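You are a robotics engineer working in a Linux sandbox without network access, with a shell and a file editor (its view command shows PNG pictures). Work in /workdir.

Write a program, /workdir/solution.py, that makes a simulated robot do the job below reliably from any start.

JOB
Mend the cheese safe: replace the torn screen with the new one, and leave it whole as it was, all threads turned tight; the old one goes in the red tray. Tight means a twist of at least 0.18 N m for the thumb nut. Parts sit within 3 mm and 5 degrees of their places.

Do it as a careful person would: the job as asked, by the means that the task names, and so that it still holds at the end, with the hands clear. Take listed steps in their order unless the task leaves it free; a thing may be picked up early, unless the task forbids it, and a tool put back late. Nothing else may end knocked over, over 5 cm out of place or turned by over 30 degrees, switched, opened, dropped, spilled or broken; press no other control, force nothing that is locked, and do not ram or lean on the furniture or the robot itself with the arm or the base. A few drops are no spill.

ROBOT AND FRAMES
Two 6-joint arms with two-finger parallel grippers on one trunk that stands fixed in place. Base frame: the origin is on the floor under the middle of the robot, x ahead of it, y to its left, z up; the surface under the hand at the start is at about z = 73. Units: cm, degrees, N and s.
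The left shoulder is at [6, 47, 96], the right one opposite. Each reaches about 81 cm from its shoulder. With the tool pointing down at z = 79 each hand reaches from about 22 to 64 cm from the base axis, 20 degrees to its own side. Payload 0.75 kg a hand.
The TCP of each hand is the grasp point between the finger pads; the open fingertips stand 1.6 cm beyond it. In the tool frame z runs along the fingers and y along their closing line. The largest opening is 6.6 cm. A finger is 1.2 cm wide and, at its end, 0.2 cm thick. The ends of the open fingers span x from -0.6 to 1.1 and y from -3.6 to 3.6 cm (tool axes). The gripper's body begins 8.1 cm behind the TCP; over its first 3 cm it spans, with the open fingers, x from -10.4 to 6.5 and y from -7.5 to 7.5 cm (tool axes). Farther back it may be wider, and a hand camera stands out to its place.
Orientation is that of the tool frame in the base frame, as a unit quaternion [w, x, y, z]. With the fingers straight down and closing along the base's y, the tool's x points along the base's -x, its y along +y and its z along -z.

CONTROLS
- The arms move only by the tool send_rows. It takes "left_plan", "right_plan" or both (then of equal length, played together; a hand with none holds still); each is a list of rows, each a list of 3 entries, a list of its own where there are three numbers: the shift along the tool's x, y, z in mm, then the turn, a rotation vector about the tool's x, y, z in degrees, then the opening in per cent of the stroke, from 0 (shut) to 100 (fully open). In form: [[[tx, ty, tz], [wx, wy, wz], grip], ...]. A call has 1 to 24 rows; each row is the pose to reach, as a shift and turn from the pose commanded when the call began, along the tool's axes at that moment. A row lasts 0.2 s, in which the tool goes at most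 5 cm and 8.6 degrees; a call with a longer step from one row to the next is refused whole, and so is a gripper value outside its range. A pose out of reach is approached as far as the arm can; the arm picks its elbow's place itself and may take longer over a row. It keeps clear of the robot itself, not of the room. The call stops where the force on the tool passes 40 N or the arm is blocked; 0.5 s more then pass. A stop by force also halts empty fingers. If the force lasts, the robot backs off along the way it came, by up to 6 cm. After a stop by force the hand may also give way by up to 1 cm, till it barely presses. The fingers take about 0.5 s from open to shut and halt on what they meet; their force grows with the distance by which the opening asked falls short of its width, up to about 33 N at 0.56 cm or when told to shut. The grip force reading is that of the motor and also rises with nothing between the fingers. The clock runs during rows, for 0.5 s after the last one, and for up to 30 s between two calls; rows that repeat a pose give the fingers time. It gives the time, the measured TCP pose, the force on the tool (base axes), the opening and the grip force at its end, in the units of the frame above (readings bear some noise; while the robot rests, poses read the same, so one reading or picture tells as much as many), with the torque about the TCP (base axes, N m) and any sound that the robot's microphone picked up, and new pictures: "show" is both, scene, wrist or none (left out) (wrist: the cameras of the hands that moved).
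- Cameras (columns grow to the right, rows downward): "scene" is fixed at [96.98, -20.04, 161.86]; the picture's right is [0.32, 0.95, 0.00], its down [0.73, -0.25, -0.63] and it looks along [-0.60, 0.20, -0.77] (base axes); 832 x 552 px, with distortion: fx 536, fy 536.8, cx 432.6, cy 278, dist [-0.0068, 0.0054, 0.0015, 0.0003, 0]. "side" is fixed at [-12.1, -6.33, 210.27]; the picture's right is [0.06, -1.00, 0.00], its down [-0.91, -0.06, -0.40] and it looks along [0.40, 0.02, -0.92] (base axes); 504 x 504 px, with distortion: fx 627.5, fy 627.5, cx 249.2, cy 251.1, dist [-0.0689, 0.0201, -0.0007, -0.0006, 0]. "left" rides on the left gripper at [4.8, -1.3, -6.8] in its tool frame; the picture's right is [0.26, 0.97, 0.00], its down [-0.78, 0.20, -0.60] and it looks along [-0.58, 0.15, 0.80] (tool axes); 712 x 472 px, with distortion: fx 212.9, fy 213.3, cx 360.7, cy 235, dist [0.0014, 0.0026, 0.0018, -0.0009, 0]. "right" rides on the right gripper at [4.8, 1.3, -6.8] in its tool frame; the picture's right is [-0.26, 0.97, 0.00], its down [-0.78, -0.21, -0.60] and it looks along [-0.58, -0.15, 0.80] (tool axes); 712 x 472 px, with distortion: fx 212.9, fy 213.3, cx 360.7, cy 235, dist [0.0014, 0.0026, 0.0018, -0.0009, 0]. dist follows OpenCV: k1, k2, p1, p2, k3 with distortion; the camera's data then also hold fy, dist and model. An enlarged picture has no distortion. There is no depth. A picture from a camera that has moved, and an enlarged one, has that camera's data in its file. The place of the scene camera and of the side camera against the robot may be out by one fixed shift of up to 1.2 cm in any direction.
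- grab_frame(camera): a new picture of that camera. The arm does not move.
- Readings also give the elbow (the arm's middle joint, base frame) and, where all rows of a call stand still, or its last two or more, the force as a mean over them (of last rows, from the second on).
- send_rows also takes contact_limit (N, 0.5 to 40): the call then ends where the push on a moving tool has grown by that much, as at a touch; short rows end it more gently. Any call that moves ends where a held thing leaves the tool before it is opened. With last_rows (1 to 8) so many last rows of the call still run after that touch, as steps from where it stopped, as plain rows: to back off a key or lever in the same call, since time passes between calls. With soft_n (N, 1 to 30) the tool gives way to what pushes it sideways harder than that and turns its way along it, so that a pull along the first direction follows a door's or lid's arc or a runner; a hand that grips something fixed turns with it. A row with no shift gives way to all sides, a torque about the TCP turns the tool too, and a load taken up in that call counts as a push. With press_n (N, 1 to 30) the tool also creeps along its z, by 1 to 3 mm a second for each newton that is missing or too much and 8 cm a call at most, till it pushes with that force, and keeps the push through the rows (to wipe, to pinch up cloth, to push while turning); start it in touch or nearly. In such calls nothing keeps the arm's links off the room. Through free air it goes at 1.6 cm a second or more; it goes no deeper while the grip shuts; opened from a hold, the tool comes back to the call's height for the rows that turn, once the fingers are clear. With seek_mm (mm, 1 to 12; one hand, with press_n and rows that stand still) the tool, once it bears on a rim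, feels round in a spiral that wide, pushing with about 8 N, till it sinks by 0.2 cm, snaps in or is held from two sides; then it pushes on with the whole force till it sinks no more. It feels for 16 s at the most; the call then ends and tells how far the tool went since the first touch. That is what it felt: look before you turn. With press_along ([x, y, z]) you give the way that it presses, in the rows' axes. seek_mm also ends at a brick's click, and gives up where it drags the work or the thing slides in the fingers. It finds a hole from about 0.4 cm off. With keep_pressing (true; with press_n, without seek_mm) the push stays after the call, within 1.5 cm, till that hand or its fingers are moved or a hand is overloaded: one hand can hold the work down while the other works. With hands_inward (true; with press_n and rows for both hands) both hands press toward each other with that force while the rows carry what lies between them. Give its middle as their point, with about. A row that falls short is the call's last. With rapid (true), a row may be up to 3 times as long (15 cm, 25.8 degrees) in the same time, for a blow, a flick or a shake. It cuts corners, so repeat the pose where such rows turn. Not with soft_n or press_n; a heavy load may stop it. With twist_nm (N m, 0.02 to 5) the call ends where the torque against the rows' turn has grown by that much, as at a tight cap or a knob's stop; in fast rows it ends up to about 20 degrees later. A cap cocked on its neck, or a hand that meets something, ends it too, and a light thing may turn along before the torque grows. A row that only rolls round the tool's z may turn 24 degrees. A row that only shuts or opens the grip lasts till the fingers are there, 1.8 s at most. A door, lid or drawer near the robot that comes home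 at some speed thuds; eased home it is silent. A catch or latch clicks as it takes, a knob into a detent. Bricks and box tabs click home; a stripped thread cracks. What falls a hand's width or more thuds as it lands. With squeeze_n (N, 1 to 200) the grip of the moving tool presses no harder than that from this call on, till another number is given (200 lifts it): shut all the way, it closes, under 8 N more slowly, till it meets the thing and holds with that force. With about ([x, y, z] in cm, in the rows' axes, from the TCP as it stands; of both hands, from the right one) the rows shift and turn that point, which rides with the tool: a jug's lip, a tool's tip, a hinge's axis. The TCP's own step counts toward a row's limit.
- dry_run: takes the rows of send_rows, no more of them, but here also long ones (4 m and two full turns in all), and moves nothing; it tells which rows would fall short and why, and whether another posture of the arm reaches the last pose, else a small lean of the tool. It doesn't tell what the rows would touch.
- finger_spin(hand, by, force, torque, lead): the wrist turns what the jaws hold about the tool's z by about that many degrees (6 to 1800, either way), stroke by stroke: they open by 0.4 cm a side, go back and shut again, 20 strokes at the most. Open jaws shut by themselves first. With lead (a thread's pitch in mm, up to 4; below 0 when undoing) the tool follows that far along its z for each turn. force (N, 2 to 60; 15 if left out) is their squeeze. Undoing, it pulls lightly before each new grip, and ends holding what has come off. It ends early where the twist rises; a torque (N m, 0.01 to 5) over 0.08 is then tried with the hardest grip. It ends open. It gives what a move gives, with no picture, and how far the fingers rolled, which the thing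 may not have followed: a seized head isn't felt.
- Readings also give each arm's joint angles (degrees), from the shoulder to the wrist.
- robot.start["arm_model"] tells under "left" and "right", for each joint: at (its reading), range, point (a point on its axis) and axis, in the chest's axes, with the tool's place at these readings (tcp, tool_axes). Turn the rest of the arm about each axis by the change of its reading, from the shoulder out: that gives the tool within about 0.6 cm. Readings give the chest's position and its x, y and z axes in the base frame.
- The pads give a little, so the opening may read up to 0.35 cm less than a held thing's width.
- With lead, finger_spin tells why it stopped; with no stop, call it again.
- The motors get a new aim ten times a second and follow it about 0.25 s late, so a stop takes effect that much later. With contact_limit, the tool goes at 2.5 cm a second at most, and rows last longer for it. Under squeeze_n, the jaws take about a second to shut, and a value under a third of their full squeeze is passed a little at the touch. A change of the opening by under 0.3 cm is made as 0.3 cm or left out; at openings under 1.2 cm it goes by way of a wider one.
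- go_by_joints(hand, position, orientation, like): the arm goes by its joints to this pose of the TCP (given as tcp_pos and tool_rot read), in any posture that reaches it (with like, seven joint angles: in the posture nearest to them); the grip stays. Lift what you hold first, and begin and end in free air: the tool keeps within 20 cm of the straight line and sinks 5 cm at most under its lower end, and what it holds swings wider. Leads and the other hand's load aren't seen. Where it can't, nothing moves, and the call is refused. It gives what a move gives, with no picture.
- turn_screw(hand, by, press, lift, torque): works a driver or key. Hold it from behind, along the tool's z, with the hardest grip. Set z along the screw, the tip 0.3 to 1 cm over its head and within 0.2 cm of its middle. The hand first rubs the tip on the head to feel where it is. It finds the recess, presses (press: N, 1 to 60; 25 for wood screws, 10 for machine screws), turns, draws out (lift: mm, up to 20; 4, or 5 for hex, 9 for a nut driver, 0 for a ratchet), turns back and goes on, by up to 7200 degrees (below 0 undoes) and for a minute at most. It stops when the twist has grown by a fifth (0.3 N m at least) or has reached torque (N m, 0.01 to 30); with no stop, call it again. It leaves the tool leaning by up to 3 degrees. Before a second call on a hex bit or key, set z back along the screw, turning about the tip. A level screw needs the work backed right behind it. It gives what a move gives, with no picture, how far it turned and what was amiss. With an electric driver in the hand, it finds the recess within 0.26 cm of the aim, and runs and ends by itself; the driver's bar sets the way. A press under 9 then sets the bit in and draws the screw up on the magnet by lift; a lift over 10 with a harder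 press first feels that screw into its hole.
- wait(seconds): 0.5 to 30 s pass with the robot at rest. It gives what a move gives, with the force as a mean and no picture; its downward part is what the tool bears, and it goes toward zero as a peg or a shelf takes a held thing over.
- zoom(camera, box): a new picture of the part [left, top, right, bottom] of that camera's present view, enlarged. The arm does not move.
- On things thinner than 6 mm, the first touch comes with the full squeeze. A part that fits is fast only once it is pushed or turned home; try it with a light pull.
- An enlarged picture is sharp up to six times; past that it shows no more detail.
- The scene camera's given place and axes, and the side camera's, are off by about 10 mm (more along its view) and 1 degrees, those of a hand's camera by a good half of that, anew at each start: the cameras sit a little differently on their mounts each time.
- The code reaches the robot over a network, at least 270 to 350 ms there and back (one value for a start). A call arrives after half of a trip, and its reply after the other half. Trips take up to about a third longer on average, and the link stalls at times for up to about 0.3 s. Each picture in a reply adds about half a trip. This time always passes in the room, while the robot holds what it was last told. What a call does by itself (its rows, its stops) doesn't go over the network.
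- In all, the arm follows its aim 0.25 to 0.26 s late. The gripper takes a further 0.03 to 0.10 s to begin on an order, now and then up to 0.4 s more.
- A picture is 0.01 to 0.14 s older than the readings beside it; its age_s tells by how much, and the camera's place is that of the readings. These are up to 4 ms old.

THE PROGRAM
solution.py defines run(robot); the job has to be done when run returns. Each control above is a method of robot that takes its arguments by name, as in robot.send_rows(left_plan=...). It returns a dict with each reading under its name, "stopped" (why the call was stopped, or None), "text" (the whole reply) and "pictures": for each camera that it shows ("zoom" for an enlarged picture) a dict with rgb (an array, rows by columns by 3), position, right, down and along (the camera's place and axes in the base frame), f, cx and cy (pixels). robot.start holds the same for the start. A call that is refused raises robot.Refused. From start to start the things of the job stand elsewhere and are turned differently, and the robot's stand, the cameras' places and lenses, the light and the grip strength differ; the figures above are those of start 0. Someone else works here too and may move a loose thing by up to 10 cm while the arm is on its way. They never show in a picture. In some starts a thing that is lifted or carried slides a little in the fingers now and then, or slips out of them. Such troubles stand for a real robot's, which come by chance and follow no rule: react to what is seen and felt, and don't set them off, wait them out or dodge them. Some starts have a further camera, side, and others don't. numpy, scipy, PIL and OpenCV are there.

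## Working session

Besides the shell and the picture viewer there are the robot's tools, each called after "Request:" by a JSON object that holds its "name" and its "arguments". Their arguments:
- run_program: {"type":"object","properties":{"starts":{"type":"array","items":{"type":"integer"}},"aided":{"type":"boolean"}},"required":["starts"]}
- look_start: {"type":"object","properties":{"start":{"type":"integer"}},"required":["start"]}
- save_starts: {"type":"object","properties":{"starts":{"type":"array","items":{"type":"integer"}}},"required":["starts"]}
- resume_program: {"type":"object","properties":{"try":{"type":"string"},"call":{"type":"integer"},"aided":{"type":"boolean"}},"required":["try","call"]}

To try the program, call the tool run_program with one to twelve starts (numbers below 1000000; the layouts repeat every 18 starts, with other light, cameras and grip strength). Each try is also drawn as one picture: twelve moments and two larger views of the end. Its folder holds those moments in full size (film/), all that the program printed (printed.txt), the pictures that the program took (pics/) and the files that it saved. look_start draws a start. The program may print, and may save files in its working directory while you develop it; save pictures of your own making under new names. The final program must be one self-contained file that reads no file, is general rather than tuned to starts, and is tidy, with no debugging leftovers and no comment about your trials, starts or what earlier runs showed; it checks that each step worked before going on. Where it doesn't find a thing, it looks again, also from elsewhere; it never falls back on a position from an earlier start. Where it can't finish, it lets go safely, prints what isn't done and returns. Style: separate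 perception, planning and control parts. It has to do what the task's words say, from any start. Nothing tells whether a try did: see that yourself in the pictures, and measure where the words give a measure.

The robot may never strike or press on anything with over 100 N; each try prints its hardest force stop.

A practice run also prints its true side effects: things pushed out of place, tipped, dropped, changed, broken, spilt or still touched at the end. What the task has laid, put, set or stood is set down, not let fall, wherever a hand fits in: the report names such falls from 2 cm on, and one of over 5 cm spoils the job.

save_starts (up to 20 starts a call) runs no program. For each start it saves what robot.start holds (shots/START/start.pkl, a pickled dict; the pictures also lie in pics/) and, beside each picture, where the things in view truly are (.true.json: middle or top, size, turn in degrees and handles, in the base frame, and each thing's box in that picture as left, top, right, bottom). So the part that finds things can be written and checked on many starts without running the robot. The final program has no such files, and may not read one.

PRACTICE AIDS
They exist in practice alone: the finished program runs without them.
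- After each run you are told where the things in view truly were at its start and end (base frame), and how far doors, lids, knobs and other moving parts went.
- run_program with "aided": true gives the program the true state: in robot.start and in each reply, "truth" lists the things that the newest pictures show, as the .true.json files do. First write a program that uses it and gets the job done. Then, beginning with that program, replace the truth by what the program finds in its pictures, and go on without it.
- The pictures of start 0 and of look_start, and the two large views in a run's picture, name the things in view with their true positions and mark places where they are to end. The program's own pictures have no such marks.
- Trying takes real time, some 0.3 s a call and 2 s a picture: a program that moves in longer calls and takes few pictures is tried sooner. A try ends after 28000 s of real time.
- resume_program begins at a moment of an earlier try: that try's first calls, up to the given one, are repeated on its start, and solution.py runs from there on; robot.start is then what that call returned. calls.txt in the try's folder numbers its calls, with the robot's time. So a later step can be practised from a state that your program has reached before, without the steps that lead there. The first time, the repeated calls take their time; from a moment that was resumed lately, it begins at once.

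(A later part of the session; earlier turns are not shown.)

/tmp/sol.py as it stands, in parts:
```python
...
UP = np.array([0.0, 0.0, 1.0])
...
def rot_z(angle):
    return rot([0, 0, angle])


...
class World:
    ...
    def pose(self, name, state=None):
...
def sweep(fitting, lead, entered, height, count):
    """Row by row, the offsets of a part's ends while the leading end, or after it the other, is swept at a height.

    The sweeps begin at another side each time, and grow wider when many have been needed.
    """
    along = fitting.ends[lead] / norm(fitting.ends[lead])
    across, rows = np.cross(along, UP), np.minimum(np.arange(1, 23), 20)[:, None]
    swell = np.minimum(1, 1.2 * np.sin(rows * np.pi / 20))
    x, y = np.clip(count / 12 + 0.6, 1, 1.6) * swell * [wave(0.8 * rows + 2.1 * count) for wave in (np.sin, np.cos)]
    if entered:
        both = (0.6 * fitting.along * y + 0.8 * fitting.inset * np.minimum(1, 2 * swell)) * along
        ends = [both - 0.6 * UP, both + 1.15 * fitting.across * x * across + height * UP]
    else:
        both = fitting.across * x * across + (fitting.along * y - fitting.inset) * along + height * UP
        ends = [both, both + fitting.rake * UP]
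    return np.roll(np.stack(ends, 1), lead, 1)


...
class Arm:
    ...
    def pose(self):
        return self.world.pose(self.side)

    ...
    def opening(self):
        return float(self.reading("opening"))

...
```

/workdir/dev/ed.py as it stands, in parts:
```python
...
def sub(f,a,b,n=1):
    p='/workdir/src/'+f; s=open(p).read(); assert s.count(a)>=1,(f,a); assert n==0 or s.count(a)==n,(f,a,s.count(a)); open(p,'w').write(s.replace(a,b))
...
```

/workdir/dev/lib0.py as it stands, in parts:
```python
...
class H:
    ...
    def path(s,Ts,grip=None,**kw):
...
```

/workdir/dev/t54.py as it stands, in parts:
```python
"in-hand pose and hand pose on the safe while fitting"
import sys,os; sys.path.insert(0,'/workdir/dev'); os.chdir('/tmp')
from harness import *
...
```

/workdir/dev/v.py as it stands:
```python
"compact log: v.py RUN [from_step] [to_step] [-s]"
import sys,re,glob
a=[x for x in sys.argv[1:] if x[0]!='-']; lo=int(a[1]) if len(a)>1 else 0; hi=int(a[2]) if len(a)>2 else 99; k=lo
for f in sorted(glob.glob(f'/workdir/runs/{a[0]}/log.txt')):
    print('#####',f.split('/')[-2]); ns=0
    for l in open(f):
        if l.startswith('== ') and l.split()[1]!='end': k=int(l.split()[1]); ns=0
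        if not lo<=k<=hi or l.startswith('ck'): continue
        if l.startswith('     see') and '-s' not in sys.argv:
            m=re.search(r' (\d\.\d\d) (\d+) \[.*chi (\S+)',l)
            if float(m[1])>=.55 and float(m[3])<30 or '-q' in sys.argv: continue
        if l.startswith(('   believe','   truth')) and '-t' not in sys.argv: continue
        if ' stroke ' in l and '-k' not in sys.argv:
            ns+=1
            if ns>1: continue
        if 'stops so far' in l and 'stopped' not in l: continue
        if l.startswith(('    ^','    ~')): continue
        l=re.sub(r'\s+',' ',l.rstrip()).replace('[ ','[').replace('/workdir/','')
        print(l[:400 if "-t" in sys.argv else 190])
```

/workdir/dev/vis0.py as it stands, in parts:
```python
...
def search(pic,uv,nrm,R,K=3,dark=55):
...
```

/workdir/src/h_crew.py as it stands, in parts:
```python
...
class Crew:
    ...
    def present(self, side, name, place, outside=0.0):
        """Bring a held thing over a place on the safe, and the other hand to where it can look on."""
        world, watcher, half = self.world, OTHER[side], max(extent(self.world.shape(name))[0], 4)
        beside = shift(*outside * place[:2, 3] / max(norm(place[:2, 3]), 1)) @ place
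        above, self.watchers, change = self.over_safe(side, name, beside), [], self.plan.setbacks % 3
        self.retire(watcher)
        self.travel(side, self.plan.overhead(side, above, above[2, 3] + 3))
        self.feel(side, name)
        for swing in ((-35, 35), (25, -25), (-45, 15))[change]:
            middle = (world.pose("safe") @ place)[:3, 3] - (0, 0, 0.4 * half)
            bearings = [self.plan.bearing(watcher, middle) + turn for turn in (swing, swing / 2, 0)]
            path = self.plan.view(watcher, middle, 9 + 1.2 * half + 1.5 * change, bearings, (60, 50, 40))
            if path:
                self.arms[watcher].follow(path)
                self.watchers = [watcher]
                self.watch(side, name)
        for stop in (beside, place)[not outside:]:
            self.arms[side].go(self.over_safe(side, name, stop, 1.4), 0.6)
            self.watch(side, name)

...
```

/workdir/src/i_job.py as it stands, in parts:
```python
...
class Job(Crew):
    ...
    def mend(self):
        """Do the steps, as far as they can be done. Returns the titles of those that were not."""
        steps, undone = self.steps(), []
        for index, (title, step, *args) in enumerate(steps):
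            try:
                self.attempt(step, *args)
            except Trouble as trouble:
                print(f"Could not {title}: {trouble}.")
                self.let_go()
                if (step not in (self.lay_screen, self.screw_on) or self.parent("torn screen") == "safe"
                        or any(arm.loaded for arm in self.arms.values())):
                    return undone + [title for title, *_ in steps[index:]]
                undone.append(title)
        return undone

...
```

View /tmp/m.png

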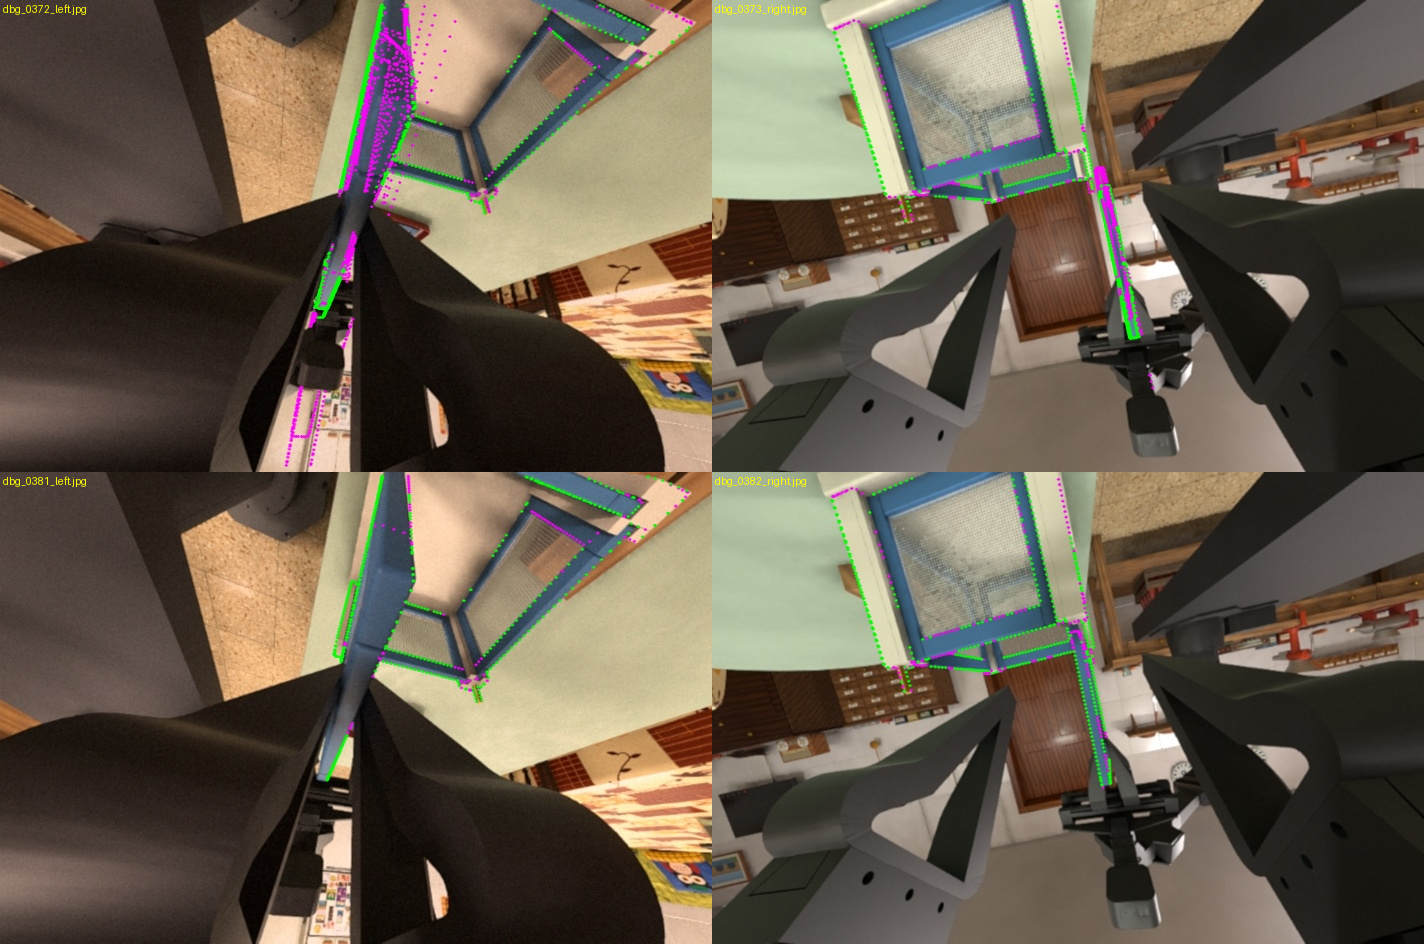

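```bash
cd /workdir && python dev/v.py '037_start205' 7 7 -q | grep -v ' ends ' | cut -c1-130 | head -70
```

```text
##### 037_start205
== 7 put in the new screen n335 t760.6 real 1863
n335 t760.6 hold left [0. 1.06 12.51 122.05 122.05 -10.68]
n348 t781.8 grasp new screen left 0.58 32.9
n370 t813.3 felt new screen 0 False 0.6 [-0.13 0.08 0.27 -0.05 0.05 0.01]
n373 t822.2 felt new screen 0 False 0.3 [-0.1 -0.11 -0.27 -0.05 -0.17 -0.07]
n376 t830.9 felt new screen 0 False -0.1 [-0.02 0.09 -0.07 0.02 0.06 -0.31]
n379 t839.6 felt new screen 0 False -0.35 [-0.04 -0.01 0.24 -0.04 -0.05 0.18]
n382 t848.4 felt new screen 0 False -0.55 [0.04 0.12 0.17 0.01 0.07 0.22]
n385 t857.2 felt new screen 0 True 0.3 [0.02 0.29 -0.41 0.01 0.22 0.09]
n388 t866.1 felt new screen 0 True -0.1 [-0.05 0.28 -0.22 0.01 0.26 0.14]
n391 t873.5 felt new screen 0 True -0.35 [-0.03 0.18 0.07 0.02 0.17 0.25]
n394 t880.5 felt new screen 0 True -0.55 [-0.02 0.17 0.15 0.04 0.17 0.42]
n397 t887.6 felt new screen 0 True 0.6 [-0.05 0.15 0.07 -0.14 0.09 0.11]
n400 t894.6 felt new screen 0 True 0.3 [0.04 -0.06 0.52 0. -0.09 0.54]
n403 t901.8 felt new screen 0 False 0.3 [0.06 0.16 -0.34 0.04 0.1 -0.24]
n406 t910.6 felt new screen 0 False -0.1 [-0.02 -0.02 0.26 -0.11 -0.06 0.18]
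n409 t917.7 felt new screen 0 False -0.35 [0.04 -0.19 0.12 0.13 -0.23 0.08]
n412 t924.8 felt new screen 0 False -0.55 [0.02 0.21 0.06 -0.06 0.16 0.12]
n415 t933.6 felt new screen 0 True 0.3 [-0.02 0.35 0.01 -0.02 0.3 0.17]
n418 t940.7 felt new screen 0 True -0.1 [0.05 0.16 -0.11 0.11 0.14 0.18]
n421 t947.8 felt new screen 0 True -0.35 [0. 0.28 -0.06 0.07 0.26 0.36]
n424 t954.8 felt new screen 0 True -0.55 [-0.01 0.18 0.22 -0. 0.18 0.41]
n427 t961.9 felt new screen 0 True 0.6 [-0.06 0.09 0.13 -0.04 0.04 0.13]
n430 t968.9 felt new screen 0 True 0.3 [0.06 0.22 0.03 0.03 0.17 0.27]
n433 t976.0 felt new screen 0 True -0.1 [-0.05 0.13 0.05 -0.01 0.11 0.26]
n436 t983.0 felt new screen 0 True -0.35 [0.06 0.15 0.14 0.07 0.14 0.32]
n439 t990.2 felt new screen 0 True -0.55 [-0.03 0.2 0.18 -0.09 0.2 0.45]
n442 t997.2 felt new screen 0 True 0.6 [-0.04 0.07 0.05 -0.09 0.01 0.12]
n445 t1004.2 felt new screen 0 True 0.3 [-0.02 0.27 0.04 -0. 0.22 0.25]
n448 t1011.4 felt new screen 0 True -0.1 [0.03 0.24 0.01 0.03 0.22 0.26]
n451 t1018.5 felt new screen 0 True -0.35 [0. 0.13 0.24 0.06 0.12 0.32]
n454 t1025.6 felt new screen 0 True -0.55 [0.05 0.22 0.21 0.09 0.22 0.49]
n457 t1032.8 felt new screen 0 True 0.6 [-0.03 0.21 0.21 -0.13 0.14 0.32]
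n460 t1039.9 felt new screen 0 True 0.3 [-0.05 0.27 0.03 -0.03 0.22 0.3 ]
n463 t1047.0 felt new screen 0 True -0.1 [0.01 0.32 -0.12 0.08 0.29 0.27]
n466 t1054.0 felt new screen 0 True -0.35 [0.05 0.2 -0.01 -0.09 0.19 0.29]
n469 t1061.0 felt new screen 0 True -0.55 [-0.04 0.25 0.18 0.02 0.24 0.54]
n472 t1068.0 felt new screen 0 True 0.6 [0.06 0.23 0.33 0.06 0.17 0.4 ]
n475 t1075.1 felt new screen 0 True 0.3 [-0.04 0.29 0.06 0. 0.23 0.41]
n478 t1082.2 felt new screen 0 True -0.1 [-0.05 0.24 -0.06 -0.07 0.21 0.28]
n481 t1089.2 felt new screen 0 True -0.35 [0.04 0.28 0.1 0.07 0.27 0.4 ]
n484 t1096.3 felt new screen 0 True -0.55 [0.04 0.26 0.25 -0.09 0.26 0.57]
n487 t1103.3 felt new screen 0 True 0.6 [-0.1 0.75 0.26 0.01 0.63 0.89]
n490 t1110.3 felt new screen 0 False 0.6 [0.14 -0.02 0.01 0.04 -0.07 0.05]
n493 t1117.4 felt new screen 0 False 0.3 [0.06 0.06 -0.1 0.12 0.01 -0.05]
n496 t1124.5 felt new screen 0 False -0.1 [-0.06 -0.03 0.2 -0.04 -0.07 0.11]
n499 t1131.6 felt new screen 0 False -0.35 [0.1 -0.05 0.24 0.06 -0.09 0.24]
n502 t1138.7 felt new screen 0 False -0.55 [-0.02 0.09 -0.11 -0.06 0.04 -0.04]
n502 t1138.7 SETBACK Trouble('the new screen would not go into its place')
n521 t1178.5 grasp new screen right 0.58 33.4
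n548 t1230.0 felt new screen 1 False 0.6 [-0.09 0.02 0.02 -0.13 -0.02 0.05]
n551 t1237.1 felt new screen 1 False 0.3 [0.19 0.09 -0.07 0.17 0.04 -0.08]
n554 t1244.1 felt new screen 1 False -0.1 [-0.07 0.12 -0.32 -0.01 0.09 -0.19]
n557 t1251.2 felt new screen 1 True 0.3 [-0.1 -0.02 0.14 -0.01 -0.05 0.11]
n560 t1258.2 felt new screen 1 True -0.1 [-0.07 0.04 -0. -0.01 0.03 -0.08]
n563 t1265.2 felt new screen 1 True -0.35 [0.04 0.04 -0.05 0.02 0.04 -0.02]
n566 t1269.2 pushed 9.29 [0.04 0.12 9.46 -0.21 0.05 -0.01] [2.6 1.5 4. ]
n569 t1273.2 pushed 6.1 [0.03 0.28 6.1 1.08 -0.04 -0.73] [2.1 0.4 4.5]
n572 t1277.2 pushed 2.9 [0.03 0.12 2.86 0.99 0.09 -0.82] [1. 2.4 4.9]
n575 t1281.2 pushed -0.3 [0.02 0.09 0.04 0.33 0.25 0.25] [-0.8 0. 5.8]
n578 t1287.6 seated [0.04 -0.01 0.19 0. 0. 0. ]
```

```bash
cd /workdir && sed -n 75,175p src/b_shapes.py; python dev/v.py '037_start205' 7 7 -q | grep ' ends ' | cut -c1-130 | sed -n '4,34p'
```

```text
            for along in np.linspace(-half, half, count, endpoint=False)]


def extent(shape):
    """A shape's half width and height."""
    top = np.vstack([solid.corners for solid in shape.bulk]).max(0)
    return top[:2].max(), top[2]


def resting(solids, rotation):
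    """The pose in which a body, turned so, rests on the ground with its middle over the origin."""
    corners = np.vstack([solid.corners for solid in solids]) @ rotation.T
    low, high = corners.min(0), corners.max(0)
    return frame(rotation, (*-(low + high)[:2] / 2, -low[2]))


def finger_section(side, opening, back, swell=0.0):
    return [[x, side * (opening / 2 + y), FINGER_END - back]
            for x in (-0.23 - 0.324 * back - swell, 0.78 + 0.205 * back + swell)
            for y in (0.01 + 0.085 * back - swell, 0.17 + 0.433 * back + swell)]


@lru_cache(maxsize=None)
def hand(opening):
    """A hand in its tool frame."""
    def finger(side, tip, root, swell=0.0, colour=None):
        return Solid(finger_section(side, opening, tip, swell) + finger_section(side, opening, root, swell), colour)

    seen = [part for side in (-1, 1) for part in (finger(side, 0, 2.6, colour="black"), finger(side, 2.2, 7, 0.1))]
    bulk = [part for side in (-1, 1) for part in (finger(side, 0, 4), finger(side, 4, 9.7, 0.4))]
    return Shape(seen, bulk + HAND_BODY, [])


# What a thing looks like, what must not be hit, the colours by which its place is found, and the poses that it may
# have at such a place.
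Shape = namedtuple("Shape", "solids bulk marks rests",
                   defaults=[[frame(rot_z(turn)) for turn in (0, 15, -15, 30, -30, 45)]])
NOTHING = Shape([], [], [])

TABLE_HEIGHT = 73.0
TABLE = Shape([], [box((0, 100), span(85), (-20, 0))], [])
ROBOT_BEAM = box((-15, 17), span(60), (60, 90))
FINGER_END, WIDEST = 1.62, 6.6
PADS = shift(0.27, 0, 1.0)
HAND_BODY = [Solid([[x, y, z] for x, z in ((3, -9), (3, -7.4), (5.6, -6.1), (6.6, -7.6), (6.2, -9))
                    for y in span(2.6)]),
             box((-4, 3.5), span(7.5), (-15, -8.1)), box((-11.8, -4), span(2.8), (-15, -8.1)),
             box(span(3.5), span(3.5), (-24, -15))]

# A nut's, the roof's and a screen's frames have their origin in the middle of the underside.
NUT_WIDTH, NUT_MIDDLE, PITCH, THREAD = 2.6, 1.1, 0.1, 0.6
NUT = Shape([turned([(1.22, 0.55), (1.3, 0.62), (1.3, 1.53), (1.22, 1.6)], "brass"),
             turned([(0.68, 0), (0.68, 0.6)], "brass"), turned([(0.31, 1.59), (0.31, 1.6)], "hollow")],
            [box(span(1.2), span(1.2), (0, 1.6))],
            marks("brass", 1, [(0, 0, 1.2), *ring(0.5, 1.2, 1)]) + marks("brass", -1, ring(2.8, 1.2, 2)))
NUT = NUT._replace(rests=[resting(NUT.solids, rot_z(turn) @ rot([0, slant, 0])) for slant, turns in
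                          ((0, 1), (180, 1), (90, 8), (44, 8)) for turn in range(0, 45 * turns, 45)])

KNOB_WIDTH, KNOB_MIDDLE = 2.7, 3.1
ROOF = Shape([box(span(9.6), span(9.6), (0, 1), "white"), box(span(9.6), span(9.6), (0.99, 1), "white"),
              turned([(1.1, 2.2), (1.35, 2.45), (1.35, 3.7), (1.1, 4.0)], "blue"), turned([(1.1, 1), (0.9, 2.3)])],
             [box(span(9.6), span(9.6), (0, 1)), box(span(1.25), span(1.25), (1, 4))],
             marks("blue", 0.5, [(0, 0, 3)]) + marks("pale", 0.5, ring(5, 1) + ring(8.4, 1))
             + marks("pale", -0.3, ring(11, 1)) + marks("blue", -0.6, ring(5, 1)))

SCREEN_THICK, SCREEN_HALF, SCREEN_TALL, SCREEN_LIFT = 0.68, 6.84, 12.9, 14.0
SCREEN = Shape([*(box(span(0.34), span(SCREEN_HALF), z, "blue", 0.08) for z in ((0, 1.5), (11.4, 12.9))),
                *(box(span(0.34), y, (0, 12.9), "blue", 0.08) for y in ((-6.84, -5.34), (5.34, 6.84))),
                box(span(0.04), span(5.4), (1.4, 11.5))],
               [box(span(0.34), span(SCREEN_HALF), (0, SCREEN_TALL))],
               marks("blue", 1, ring(5.9, 0.7)) + marks("blue", -0.6, ring(3, 0.7) + ring(8.4, 0.7)))
ON_ITS_BACK = resting(SCREEN.bulk, rot([0, -90, 0]))
SCREEN = SCREEN._replace(rests=[frame(rot_z(turn)) @ ON_ITS_BACK for turn in range(0, 180, 15)])
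UPSIDE_DOWN = frame(rot([180, 0, 0]), (0, 0, SCREEN_TALL))

# The other frames have their origin on the table, under the thing's middle.
HOLDER_SLOT = shift(z=1.0)
HOLDER = Shape([box(span(4), span(8.5), (0, 3), "wood", 0.1)], [box(span(4), span(8.5), (0, 3))], [])
FULL_HOLDER = Shape(HOLDER.solids + moved(SCREEN.solids, HOLDER_SLOT), HOLDER.bulk + moved(SCREEN.bulk, HOLDER_SLOT),
                    marks("blue", 0.35, [(0, y, 13.2) for y in range(-6, 7, 2)])
                    + marks("blue", 0.35, [(0, y, z) for y in span(6.1) for z in (5, 8, 11)])
                    + marks("blue", -0.4, [(0, y, z) for y in (-9, 0, 9) for z in (8, 16)])
                    + marks("wood", 0.3, [(x, y, 3) for x in span(2.5) for y in (-7.5, -3, 3, 7.5)]))

TRAY_FLOOR, TRAY_INSIDE = 0.4, 8.7
TRAY = Shape([turned([(1.15, 0), (1.42, 2.5)], "red", 7.5)],
             [box(span(9), span(9), (0, TRAY_FLOOR)),
              *(box((8.5, 9), span(9), (0, 2.5)).moved(frame(rot_z(turn))) for turn in (0, 90, 180, 270))],
             marks("red", 1, ring(3, 1) + ring(7.6, 1)) + marks("red", -1, ring(10.8, 1)))

POST_TOP, ROOF_TOP, STUD_TOP = 15.2, 16.2, 17.6
ROOF_SEAT = shift(z=POST_TOP)
STUDS = [shift(-7.75, 7.75, ROOF_TOP), shift(7.75, -7.75, ROOF_TOP)]
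SLOTS = [frame(rot_z(turn)) @ shift(-7.4, 0, 2.2) for turn in (0, 90, 180, 270)]
STUD = Shape([turned([(0.25, 0), (0.25, STUD_TOP - ROOF_TOP)], "brass")], [], [])
# A post's core and the lips of its grooves bury each other's edges where their faces are flush.
POST = [box((6.9, 8.47), (6.9, 8.47), (2.2, POST_TOP + 0.03), "white"), box((6.35, 7), (6.35, 7), (2.2, POST_TOP)),
        *(box(*bounds, (2.2, POST_TOP), "white") for bounds in permutations([(7.8, 8.5), (6.35, 8.47)]))]
BARE_STUD = turned([(0.25, -1), (0.25, STUD_TOP - ROOF_TOP)], "brass")
STUD_BULK = [box(span(0.25), span(0.25), (-1, 1.4)).moved(stud) for stud in STUDS]
SAFE_BULK = [box(span(8.8), span(8.8), (0, POST_TOP))] + STUD_BULK
n379 t839.6 ends [-0.04 0.21 -0.11 -0.04 0.17 0.93] visionerr [0. 0.11 0.04]
n382 t848.4 ends [0.04 0.34 -0.38 0.01 0.29 0.77] visionerr [-0.04 0.03 0.13]
n385 t857.2 ends [0.02 0.29 -1.01 0.01 0.22 0.39] visionerr [0.03 -0.04 0.1 ]
n388 t866.1 ends [-0.05 0.28 -0.82 0.01 0.26 0.04] visionerr [0. -0.05 0.05]
n391 t873.5 ends [-0.03 0.18 -0.53 0.02 0.17 -0.1 ] visionerr [0.05 -0.01 0.03]
n394 t880.5 ends [-0.02 0.17 -0.45 0.04 0.17 -0.13] visionerr [0.02 0.01 0.06]
n397 t887.6 ends [-0.05 0.15 -0.53 -0.14 0.09 0.71] visionerr [0.04 0.03 0.02]
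n400 t894.6 ends [0.04 -0.06 -0.08 0. -0.09 0.84] visionerr [0.01 0.06 0.02]
n403 t901.8 ends [0.06 0.38 -0.04 0.04 0.32 1.16] visionerr [-0.03 0.02 0.08]
n406 t910.6 ends [-0.02 0.2 0.16 -0.11 0.16 1.18] visionerr [-0.02 -0.01 0. ]
n409 t917.7 ends [0.04 0.03 -0.23 0.13 -0.01 0.83] visionerr [0.02 -0.01 0.03]
n412 t924.8 ends [0.02 0.43 -0.49 -0.06 0.38 0.67] visionerr [-0.01 -0.03 0.02]
n415 t933.6 ends [-0.02 0.35 -0.59 -0.02 0.3 0.47] visionerr [0.01 0.04 0.07]
n418 t940.7 ends [0.05 0.16 -0.71 0.11 0.14 0.08] visionerr [-0.04 0.01 0.03]
n421 t947.8 ends [0. 0.28 -0.66 0.07 0.26 0.01] visionerr [-0.01 0.06 0.01]
n424 t954.8 ends [-0.01 0.18 -0.38 -0. 0.18 -0.14] visionerr [-0. 0.04 0.09]
n427 t961.9 ends [-0.06 0.09 -0.47 -0.04 0.04 0.73] visionerr [0.02 0. 0.06]
n430 t968.9 ends [0.06 0.22 -0.57 0.03 0.17 0.57] visionerr [0.04 0.09 0.03]
n433 t976.0 ends [-0.05 0.13 -0.55 -0.01 0.11 0.16] visionerr [-0.01 0.06 0.05]
n436 t983.0 ends [0.06 0.15 -0.46 0.07 0.14 -0.03] visionerr [0.01 0.05 0.1 ]
n439 t990.2 ends [-0.03 0.2 -0.42 -0.09 0.2 -0.1 ] visionerr [0.01 0.01 0.08]
n442 t997.2 ends [-0.04 0.07 -0.55 -0.09 0.01 0.72] visionerr [-0.01 0.03 0.1 ]
n445 t1004.2 ends [-0.02 0.27 -0.56 -0. 0.22 0.55] visionerr [-0.03 0.02 0.02]
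n448 t1011.4 ends [0.03 0.24 -0.59 0.03 0.22 0.16] visionerr [0.04 0.08 0.03]
n451 t1018.5 ends [0. 0.13 -0.36 0.06 0.12 -0.03] visionerr [-0.01 -0.04 0.06]
n454 t1025.6 ends [0.05 0.22 -0.39 0.09 0.22 -0.06] visionerr [-0.03 -0.06 0.03]
n457 t1032.8 ends [-0.03 0.21 -0.39 -0.13 0.14 0.92] visionerr [0.05 -0.07 0.09]
n460 t1039.9 ends [-0.05 0.27 -0.57 -0.03 0.22 0.6 ] visionerr [0.04 -0.03 0.04]
n463 t1047.0 ends [0.01 0.32 -0.72 0.08 0.29 0.17] visionerr [0.03 -0.03 0.06]
n466 t1054.0 ends [0.05 0.2 -0.61 -0.09 0.19 -0.06] visionerr [-0.03 -0.09 0.01]
n469 t1061.0 ends [-0.04 0.25 -0.42 0.02 0.24 -0.01] visionerr [0.02 0.01 0.03]
```

```bash
cd /workdir && cat > dev/t55.py <<'E'
"sweep counts per fitting: free/entered"
import sys,re,glob
for f in sorted(sum((glob.glob(f'/workdir/runs/{a}/log.txt') for a in sys.argv[1:]),[])):
    out=[]; cur=None
    for l in open(f):
        if l.startswith('== ') or 'AGAIN' in l: cur=None
        m=re.search(r'felt (.*?) ([01]) (\S+) ',l)
        if m:
            if cur is None: cur=[m[1].split()[-1][:4],0,0,'']; out.append(cur)
            cur[1+('True' in m[3])]+=1
        if 'SETBACK' in l and cur: cur[3]='!'; cur=None
    print(f.split('/')[-2],' '.join(f'{a} {b}+{c}{d}' for a,b,c,d in out))
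E
python dev/t55.py '036_*' '037_*'
```

```text
036_start180 scre 5+4 roof 4+4 nut 5+0 nut 4+0
036_start181 scre 4+3 roof 5+4 nut 4+0 nut 5+0
036_start182 scre 3+3 roof 4+9 nut 4+0 nut 4+0
036_start183 scre 9+3 roof 6+7 nut 4+0 nut 5+0!
036_start184 scre 4+4 roof 4+3 nut 4+0 nut 4+0
036_start185 scre 5+3 roof 4+3 nut 4+0 nut 5+0
036_start186 scre 5+3 roof 4+4 nut 4+0 nut 4+0! nut 4+0
036_start188 scre 3+4 roof 5+3 nut 4+0 nut 4+0
036_start190 scre 4+4 roof 4+4 nut 4+0 nut 5+0
036_start191 scre 4+2 roof 4+3 nut 4+0 nut 4+0
036_start194 scre 4+4 roof 5+3 nut 4+0 nut 4+0
036_start196 
037_start198 scre 7+0! scre 5+14 roof 4+3 nut 4+0! nut 3+0
037_start201 scre 5+3 roof 5+4 nut 4+0! nut 4+0
037_start202 scre 5+3 roof 5+3 nut 5+0 nut 5+0
037_start205 scre 14+31! scre 3+3 roof 4+4 nut 4+0 nut 5+0
037_start207 scre 8+5 roof 4+3 nut 4+0 nut 5+0
037_start208 scre 4+4 roof 4+4 nut 5+0 nut 5+0
037_start210 scre 4+4 roof 5+3 nut 4+0 nut 5+0
037_start211 scre 5+4 roof 5+3 nut 4+0 nut 4+0
037_start212 
037_start213 scre 5+3 roof 15+3 nut 5+0 nut 4+0
037_start214 scre 8+15 roof 3+3 nut 5+0 nut 4+0
037_start215 scre 4+3 roof 5+8 nut 5+0 nut 4+0
```

```bash
cd /workdir && grep -rln -i "flat" bak dev runs/*/log.txt runs/*/*.py 2>/dev/null | head -30; grep -rn -i "def .*flat\|def .*lying\|def .*edge" bak dev --include=*.py | awk -F: '{print $3}' | sort | uniq -c; ls runs | tr '\n' ' '; cat dev/t49.py
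```

```text
bak/src_01/c_picture.py
bak/src_01/f_plan.py
bak/src_02/c_picture.py
bak/src_02/f_plan.py
bak/src_03/c_picture.py
bak/src_03/f_plan.py
bak/src_06/c_picture.py
bak/src_06/f_plan.py
bak/src_04/c_picture.py
bak/src_04/f_plan.py
bak/src_10/c_picture.py
bak/src_10/i_job.py
bak/src_10/f_plan.py
bak/src_12/c_picture.py
bak/src_12/i_job.py
bak/src_12/f_plan.py
bak/src_05/c_picture.py
bak/src_05/f_plan.py
bak/src_11/c_picture.py
bak/src_11/i_job.py
bak/src_11/f_plan.py
bak/solution_11.py
bak/src_09/c_picture.py
bak/src_09/i_job.py
bak/src_09/f_plan.py
bak/src_08/c_picture.py
bak/src_08/f_plan.py
bak/src_07/c_picture.py
bak/src_07/f_plan.py
bak/solution_033.py
      4     def flat_hold(self, name)
      3     def pick_up_flat(self, name)
      1 def edges(parts,eye,step)
     15 def find_edges(picture, pixels, normals, reach, colours)
      4 def flat_grip(bar, yaw, lean)
      8 def lying_nut_grip(nut, yaw, lean)
002_start0 003_start0 004_start0 004_start3 004_start7 005_start0 006_start0 007_start0 008_start0 008_start1 008_start4 009_start0 010_start0 010_start1 010_start2 011_start0 011_start12 011_start17 012_start1 012_start10 012_start8 013_start1 013_start10 013_start8 014_start10 015_start10 016_start10 017_start10 018_start10 019_start10 020_start10 021_start10 022_start10 023_start0 023_start1 023_start2 023_start3 023_start4 023_start5 023_start6 023_start7 023_start8 024_start0 025_start4 026_start7 027_start7 028_start0 028_start10 028_start11 028_start12 028_start13 028_start14 028_start15 028_start17 028_start6 028_start7 028_start8 028_start9 029_start0 029_start1 029_start10 029_start11 029_start14 029_start16 029_start2 029_start3 029_start4 029_start5 029_start6 029_start8 030_start0 030_start1 030_start12 030_start13 030_start15 030_start17 030_start20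 030_start21 030_start5 030_start7 030_start8 030_start9 032_start22 032_start23 032_start24 032_start25 032_start26 032_start27 032_start28 032_start29 032_start30 032_start31 032_start32 032_start35 033_start100 033_start101 033_start102 033_start103 033_start104 033_start105 033_start106 033_start107 033_start108 033_start109 033_start110 033_start111 034_start101 034_start104 034_start112 034_start113 034_start114 034_start115 034_start116 034_start117 034_start119 034_start122 035_start0 035_start11 035_start3 035_start7 036_start180 036_start181 036_start182 036_start183 036_start184 036_start185 036_start186 036_start188 036_start190 036_start191 036_start194 036_start196 037_start198 037_start201 037_start202 037_start205 037_start207 037_start208 037_start210 037_start211 037_start212 037_start213 037_start214 037_start215 "natural slips: what, how long after the grasp"
import sys,glob,re
seen=set()
for f in sorted(glob.glob('/workdir/runs/*/log.txt')):
    g=None; step=None; L=open(f).read().split('\n'); run=f.split('/')[-2]
    for i,l in enumerate(L):
        if l.startswith('== '): step=l.split()[1]
        m=re.match(r'n(\d+) t([\d.]+) grasp (.*?) (left|right)',l)
        if m: g=m
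        if 'held thing left' in l and l.startswith('  !!'):
            nx=next((x for x in L[i+1:i+3] if re.match(r'n\d+ t',x)),'')
            t=float(re.match(r'n\d+ t([\d.]+)',nx)[1]) if nx else None
            fd=next((x for x in L[i+1:i+900] if ' found ' in x),'')
            print(run,'step',step,g and g[3],'dt',t and g and round(t-float(g[2]),1),'|',' '.join(fd.split()[3:])[:70])
```

```bash
cd /workdir && python dev/t49.py; ls runs/033_start100; for r in runs/033_*; do echo $r $(tail -2 $r/printed.txt | tr '\n' ' ' | cut -c1-200); done
```

```text
013_start8 step 4 None dt None | 
021_start10 step 10 None dt None | 
023_start2 step 11 first nut dt 3.3 | first nut [ 50.35 -46.93 72.86 0.81 -0.12 -90. ]
028_start10 step 7 new screen dt 665.3 | 
028_start14 step 3 second nut dt 12.5 | 
028_start17 step 4 roof dt 3.5 | 
028_start6 step 10 second nut dt 540.7 | 
028_start6 step 10 second nut dt 581.4 | 
028_start6 step 10 second nut dt 633.8 | 
028_start6 step 10 second nut dt 711.9 | 
028_start6 step 10 second nut dt 809.1 | 
029_start5 step 8 roof dt 6.6 | roof [ 42.72 6.86 72.4 4.35 -12.79 -0.19]
030_start0 step 9 second nut dt 228.9 | 
030_start1 step 8 roof dt 3.7 | roof table [48.02 54.86 72.89 -0.13 0.09 15.43] 0.15
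030_start12 step 2 first nut dt 3.4 | first nut safe [44.13 13.01 90.08 0.03 -0.06 49.91] 0.07
030_start12 step 2 first nut dt 55.5 | torn screen table [ 72.22 -20.74 74.05 -39.36 -84.29 -38.45] 90.69
030_start17 step 10 first nut dt 3.0 | first nut table [ 46.28 -17.43 72.86 0. 0. -49.57] 0.0
030_start8 step 9 second nut dt 3.2 | second nut table [ 32.36 21.12 73.53 -20.76 31.78 48.07] 36.81
030_start8 step 9 second nut dt 183.6 | first nut table [ 35.94 -38.51 73.14 -0. -0. -91.01] 0.0
030_start8 step 10 first nut dt 3.4 | first nut table [ 39.63 -39.28 74.81 131.68 121.92 0.16] 179.45
032_start28 step 3 second nut dt 3.1 | second nut safe [ 40.35 17.02 89.89 0.11 0.28 -35.71] 0.3
032_start28 step 3 second nut dt 51.5 | torn screen table [ 61.08 -21.12 73.53 17.2 -88.33 17.48] 89.52
032_start31 step 4 roof dt 3.0 | roof safe [42.67 2.97 88.08 -0.01 0.16 13.43] 0.16
034_start113 step 5 torn screen dt 3.3 | torn screen safe [ 38.29 8.63 75.12 -0.1 -0.2 -18.3 ] 0.22
034_start114 step 3 second nut dt 4.7 | second nut safe [32. 13.07 89.74 0.13 0.26 7.05] 0.29
034_start114 step 3 second nut dt 57.2 | roof table [40.06 5.36 90.39 0.11 0.18 15.61] 0.21
034_start114 step 4 roof dt 8.3 | roof table [40.06 5.36 90.39 0.11 0.18 15.61] 0.21
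034_start122 step 9 second nut dt 331.9 | 
036_start183 step 10 first nut dt 260.4 | 
036_start185 step 8 roof dt 7.5 | roof table [50.86 40.68 72.74 0.09 -0.12 28.01] 0.15
036_start191 step 5 torn screen dt 4.8 | torn screen safe [ 33.58 6.68 75.31 -0.1 -0.32 -26.11] 0.33
036_start196 step 2 first nut dt 17.1 | 
037_start198 step 9 second nut dt 234.3 | 
037_start201 step 9 second nut dt 196.4 | 
037_start205 step 8 roof dt 3.6 | roof table [ 45.7 53.06 72.94 -0.05 0.12 104.41] 0.12
037_start207 step 3 second nut dt 5.3 | second nut safe [24.88 2.89 89.66 0.09 0.13 8.62] 0.16
037_start207 step 3 second nut dt 58.1 | torn screen table [ 28.97 -28.89 73.84 123.4 -8.97 122.49] 90.42
037_start207 step 9 second nut dt 7.8 | second nut table [42.33 23.54 72.87 0. 0. 39. ] 0.0
calls.txt
film
film.png
pics
printed.txt
solution.py
runs/033_start100 Could not take off the first nut: the first nut was not found. Not done: take off the first nut; take off the second nut; take off the roof; pull out the torn screen; lay the torn screen in the tray;
runs/033_start101 Could not put the roof back: the safe is not where it was. Not done: put the roof back; screw the second nut back on; screw the first nut back on; draw the hands clear.
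runs/033_start102 The cheese safe is mended.
runs/033_start103 The cheese safe is mended.
runs/033_start104 Could not put in the new screen: the new screen would not go into its place. Not done: put in the new screen; put the roof back; screw the second nut back on; screw the first nut back on; draw the han
runs/033_start105 The cheese safe is mended.
runs/033_start106 The cheese safe is mended.
runs/033_start107 The cheese safe is mended.
runs/033_start108 The cheese safe is mended.
runs/033_start109 The cheese safe is mended.
runs/033_start110 The cheese safe is mended.
runs/033_start111 The cheese safe is mended.
```

```bash
cd /workdir && cp -r src bak/src_13 && cat dev/ed.py && cat > /tmp/e1.py <<'E'
import sys; sys.path.insert(0,'/workdir/dev')
from ed import *
sub('f_plan.py','''        both = (0.6 * fitting.along * y + 0.8 * fitting.inset * np.minimum(1, 2 * swell)) * along
        ends = [both - 0.6 * UP, both + 1.15 * fitting.across * x * across + height * UP]
''','''        both = (0.6 * fitting.along * y + fitting.inset * (0.5 + rows / 25)) * along
        sinking = np.maximum(height, 0.25 - 0.1 * rows)
        ends = [both - 0.6 * UP, both + 1.15 * fitting.across * x * across + sinking * UP]
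''')
sub('f_plan.py','''    The sweeps begin at another side each time, and grow wider when many have been needed.
''','''    The sweeps begin at another side each time, and grow wider when many have been needed. An end that has entered
    is pushed ever farther home along the line between the two, which brings the other over its own opening.
''')
sub('h_crew.py','''        for swing in ((-35, 35), (25, -25), (-45, 15))[change]:
            middle = (world.pose("safe") @ place)[:3, 3] - (0, 0, 0.4 * half)
            bearings = [self.plan.bearing(watcher, middle) + turn for turn in (swing, swing / 2, 0)]
''','''        middle, face = (world.pose("safe") @ place)[:3, 3] - (0, 0, 0.4 * half), (world.pose("safe") @ place)[:3, 0]
        bearing = self.plan.bearing(watcher, middle)
        swings = ((-35, 35), (25, -25), (-45, 15))[change]
        for swing in sorted(swings, key=lambda swing: abs(rot_z(bearing + swing)[:, 0] @ face)):
            bearings = [bearing + turn for turn in (swing, swing / 2, 0)]
''')
sub('h_crew.py','''"""Bring a held thing over a place on the safe, and the other hand to where it can look on."""''',
 '''"""Bring a held thing over a place on the safe, and the other hand to where it sees that most nearly face on."""''')
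sub('i_job.py','''            except Trouble as trouble:
                print(f"Could not {title}: {trouble}.")''','''            except Exception as trouble:
                print(f"Could not {title}: {trouble}.")''')
E
python /tmp/e1.py && python dev/build.py /tmp/sol.py && sed -n 1,40p src/a_geometry.py
```

```text
"tiny editing helpers"
import re
def sub(f,a,b,n=1):
    p='/workdir/src/'+f; s=open(p).read(); assert s.count(a)>=1,(f,a); assert n==0 or s.count(a)==n,(f,a,s.count(a)); open(p,'w').write(s.replace(a,b))
def span_of(s,name):
    m=re.search(r'^( *)(def|class) '+name+r'\b',s,re.M); assert m,name
    ind=len(m[1]); e=re.search(r'\n+(?= {0,%d}[^\s)])'%ind,s[m.end():])
    return m.start(),(m.end()+e.start() if e else len(s.rstrip('\n')))
def fn(f,name,new):
    "replace a def (empty text removes it)"
    p='/workdir/src/'+f; s=open(p).read(); a,b=span_of(s,name)
    s=s[:a]+new.strip('\n')+s[b:] if new else s[:a]+s[b:].lstrip('\n')
    open(p,'w').write(s)
def after(f,name,new):
    p='/workdir/src/'+f; s=open(p).read(); a,b=span_of(s,name); gap='\n\n' if new.lstrip('\n').startswith(' ') else '\n\n\n'
    open(p,'w').write(s[:b]+gap+new.strip('\n')+s[b:])
unused ['run']
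undefined []
unknown attrs []
long [] lines 2463
"""Mend the cheese safe: swap its torn screen for the new one and close it up again.

Lengths are in cm, angles in degrees, and a pose is a 4 x 4 matrix. The parts of this file:
geometry, shapes, perception, planning, control, and the job itself.
"""
from collections import namedtuple
from contextlib import suppress
from copy import deepcopy
from functools import lru_cache, partial
from itertools import islice, permutations, product

import cv2
import numpy as np
from numpy.linalg import inv, norm
from scipy.spatial import ConvexHull
from scipy.spatial.transform import Rotation


class Trouble(Exception):
    """A step could not be done."""


# ======================================================================== geometry

OTHER = {"left": "right", "right": "left"}
UP = np.array([0.0, 0.0, 1.0])


def rot(vector):
    return cv2.Rodrigues(np.radians(np.asarray(vector, float)))[0]


def rot_z(angle):
    return rot([0, 0, angle])


def turn_of(pose):
    """The rotation vector of a pose or a rotation matrix."""
    return np.degrees(Rotation.from_matrix(pose[:3, :3]).as_rotvec())
```

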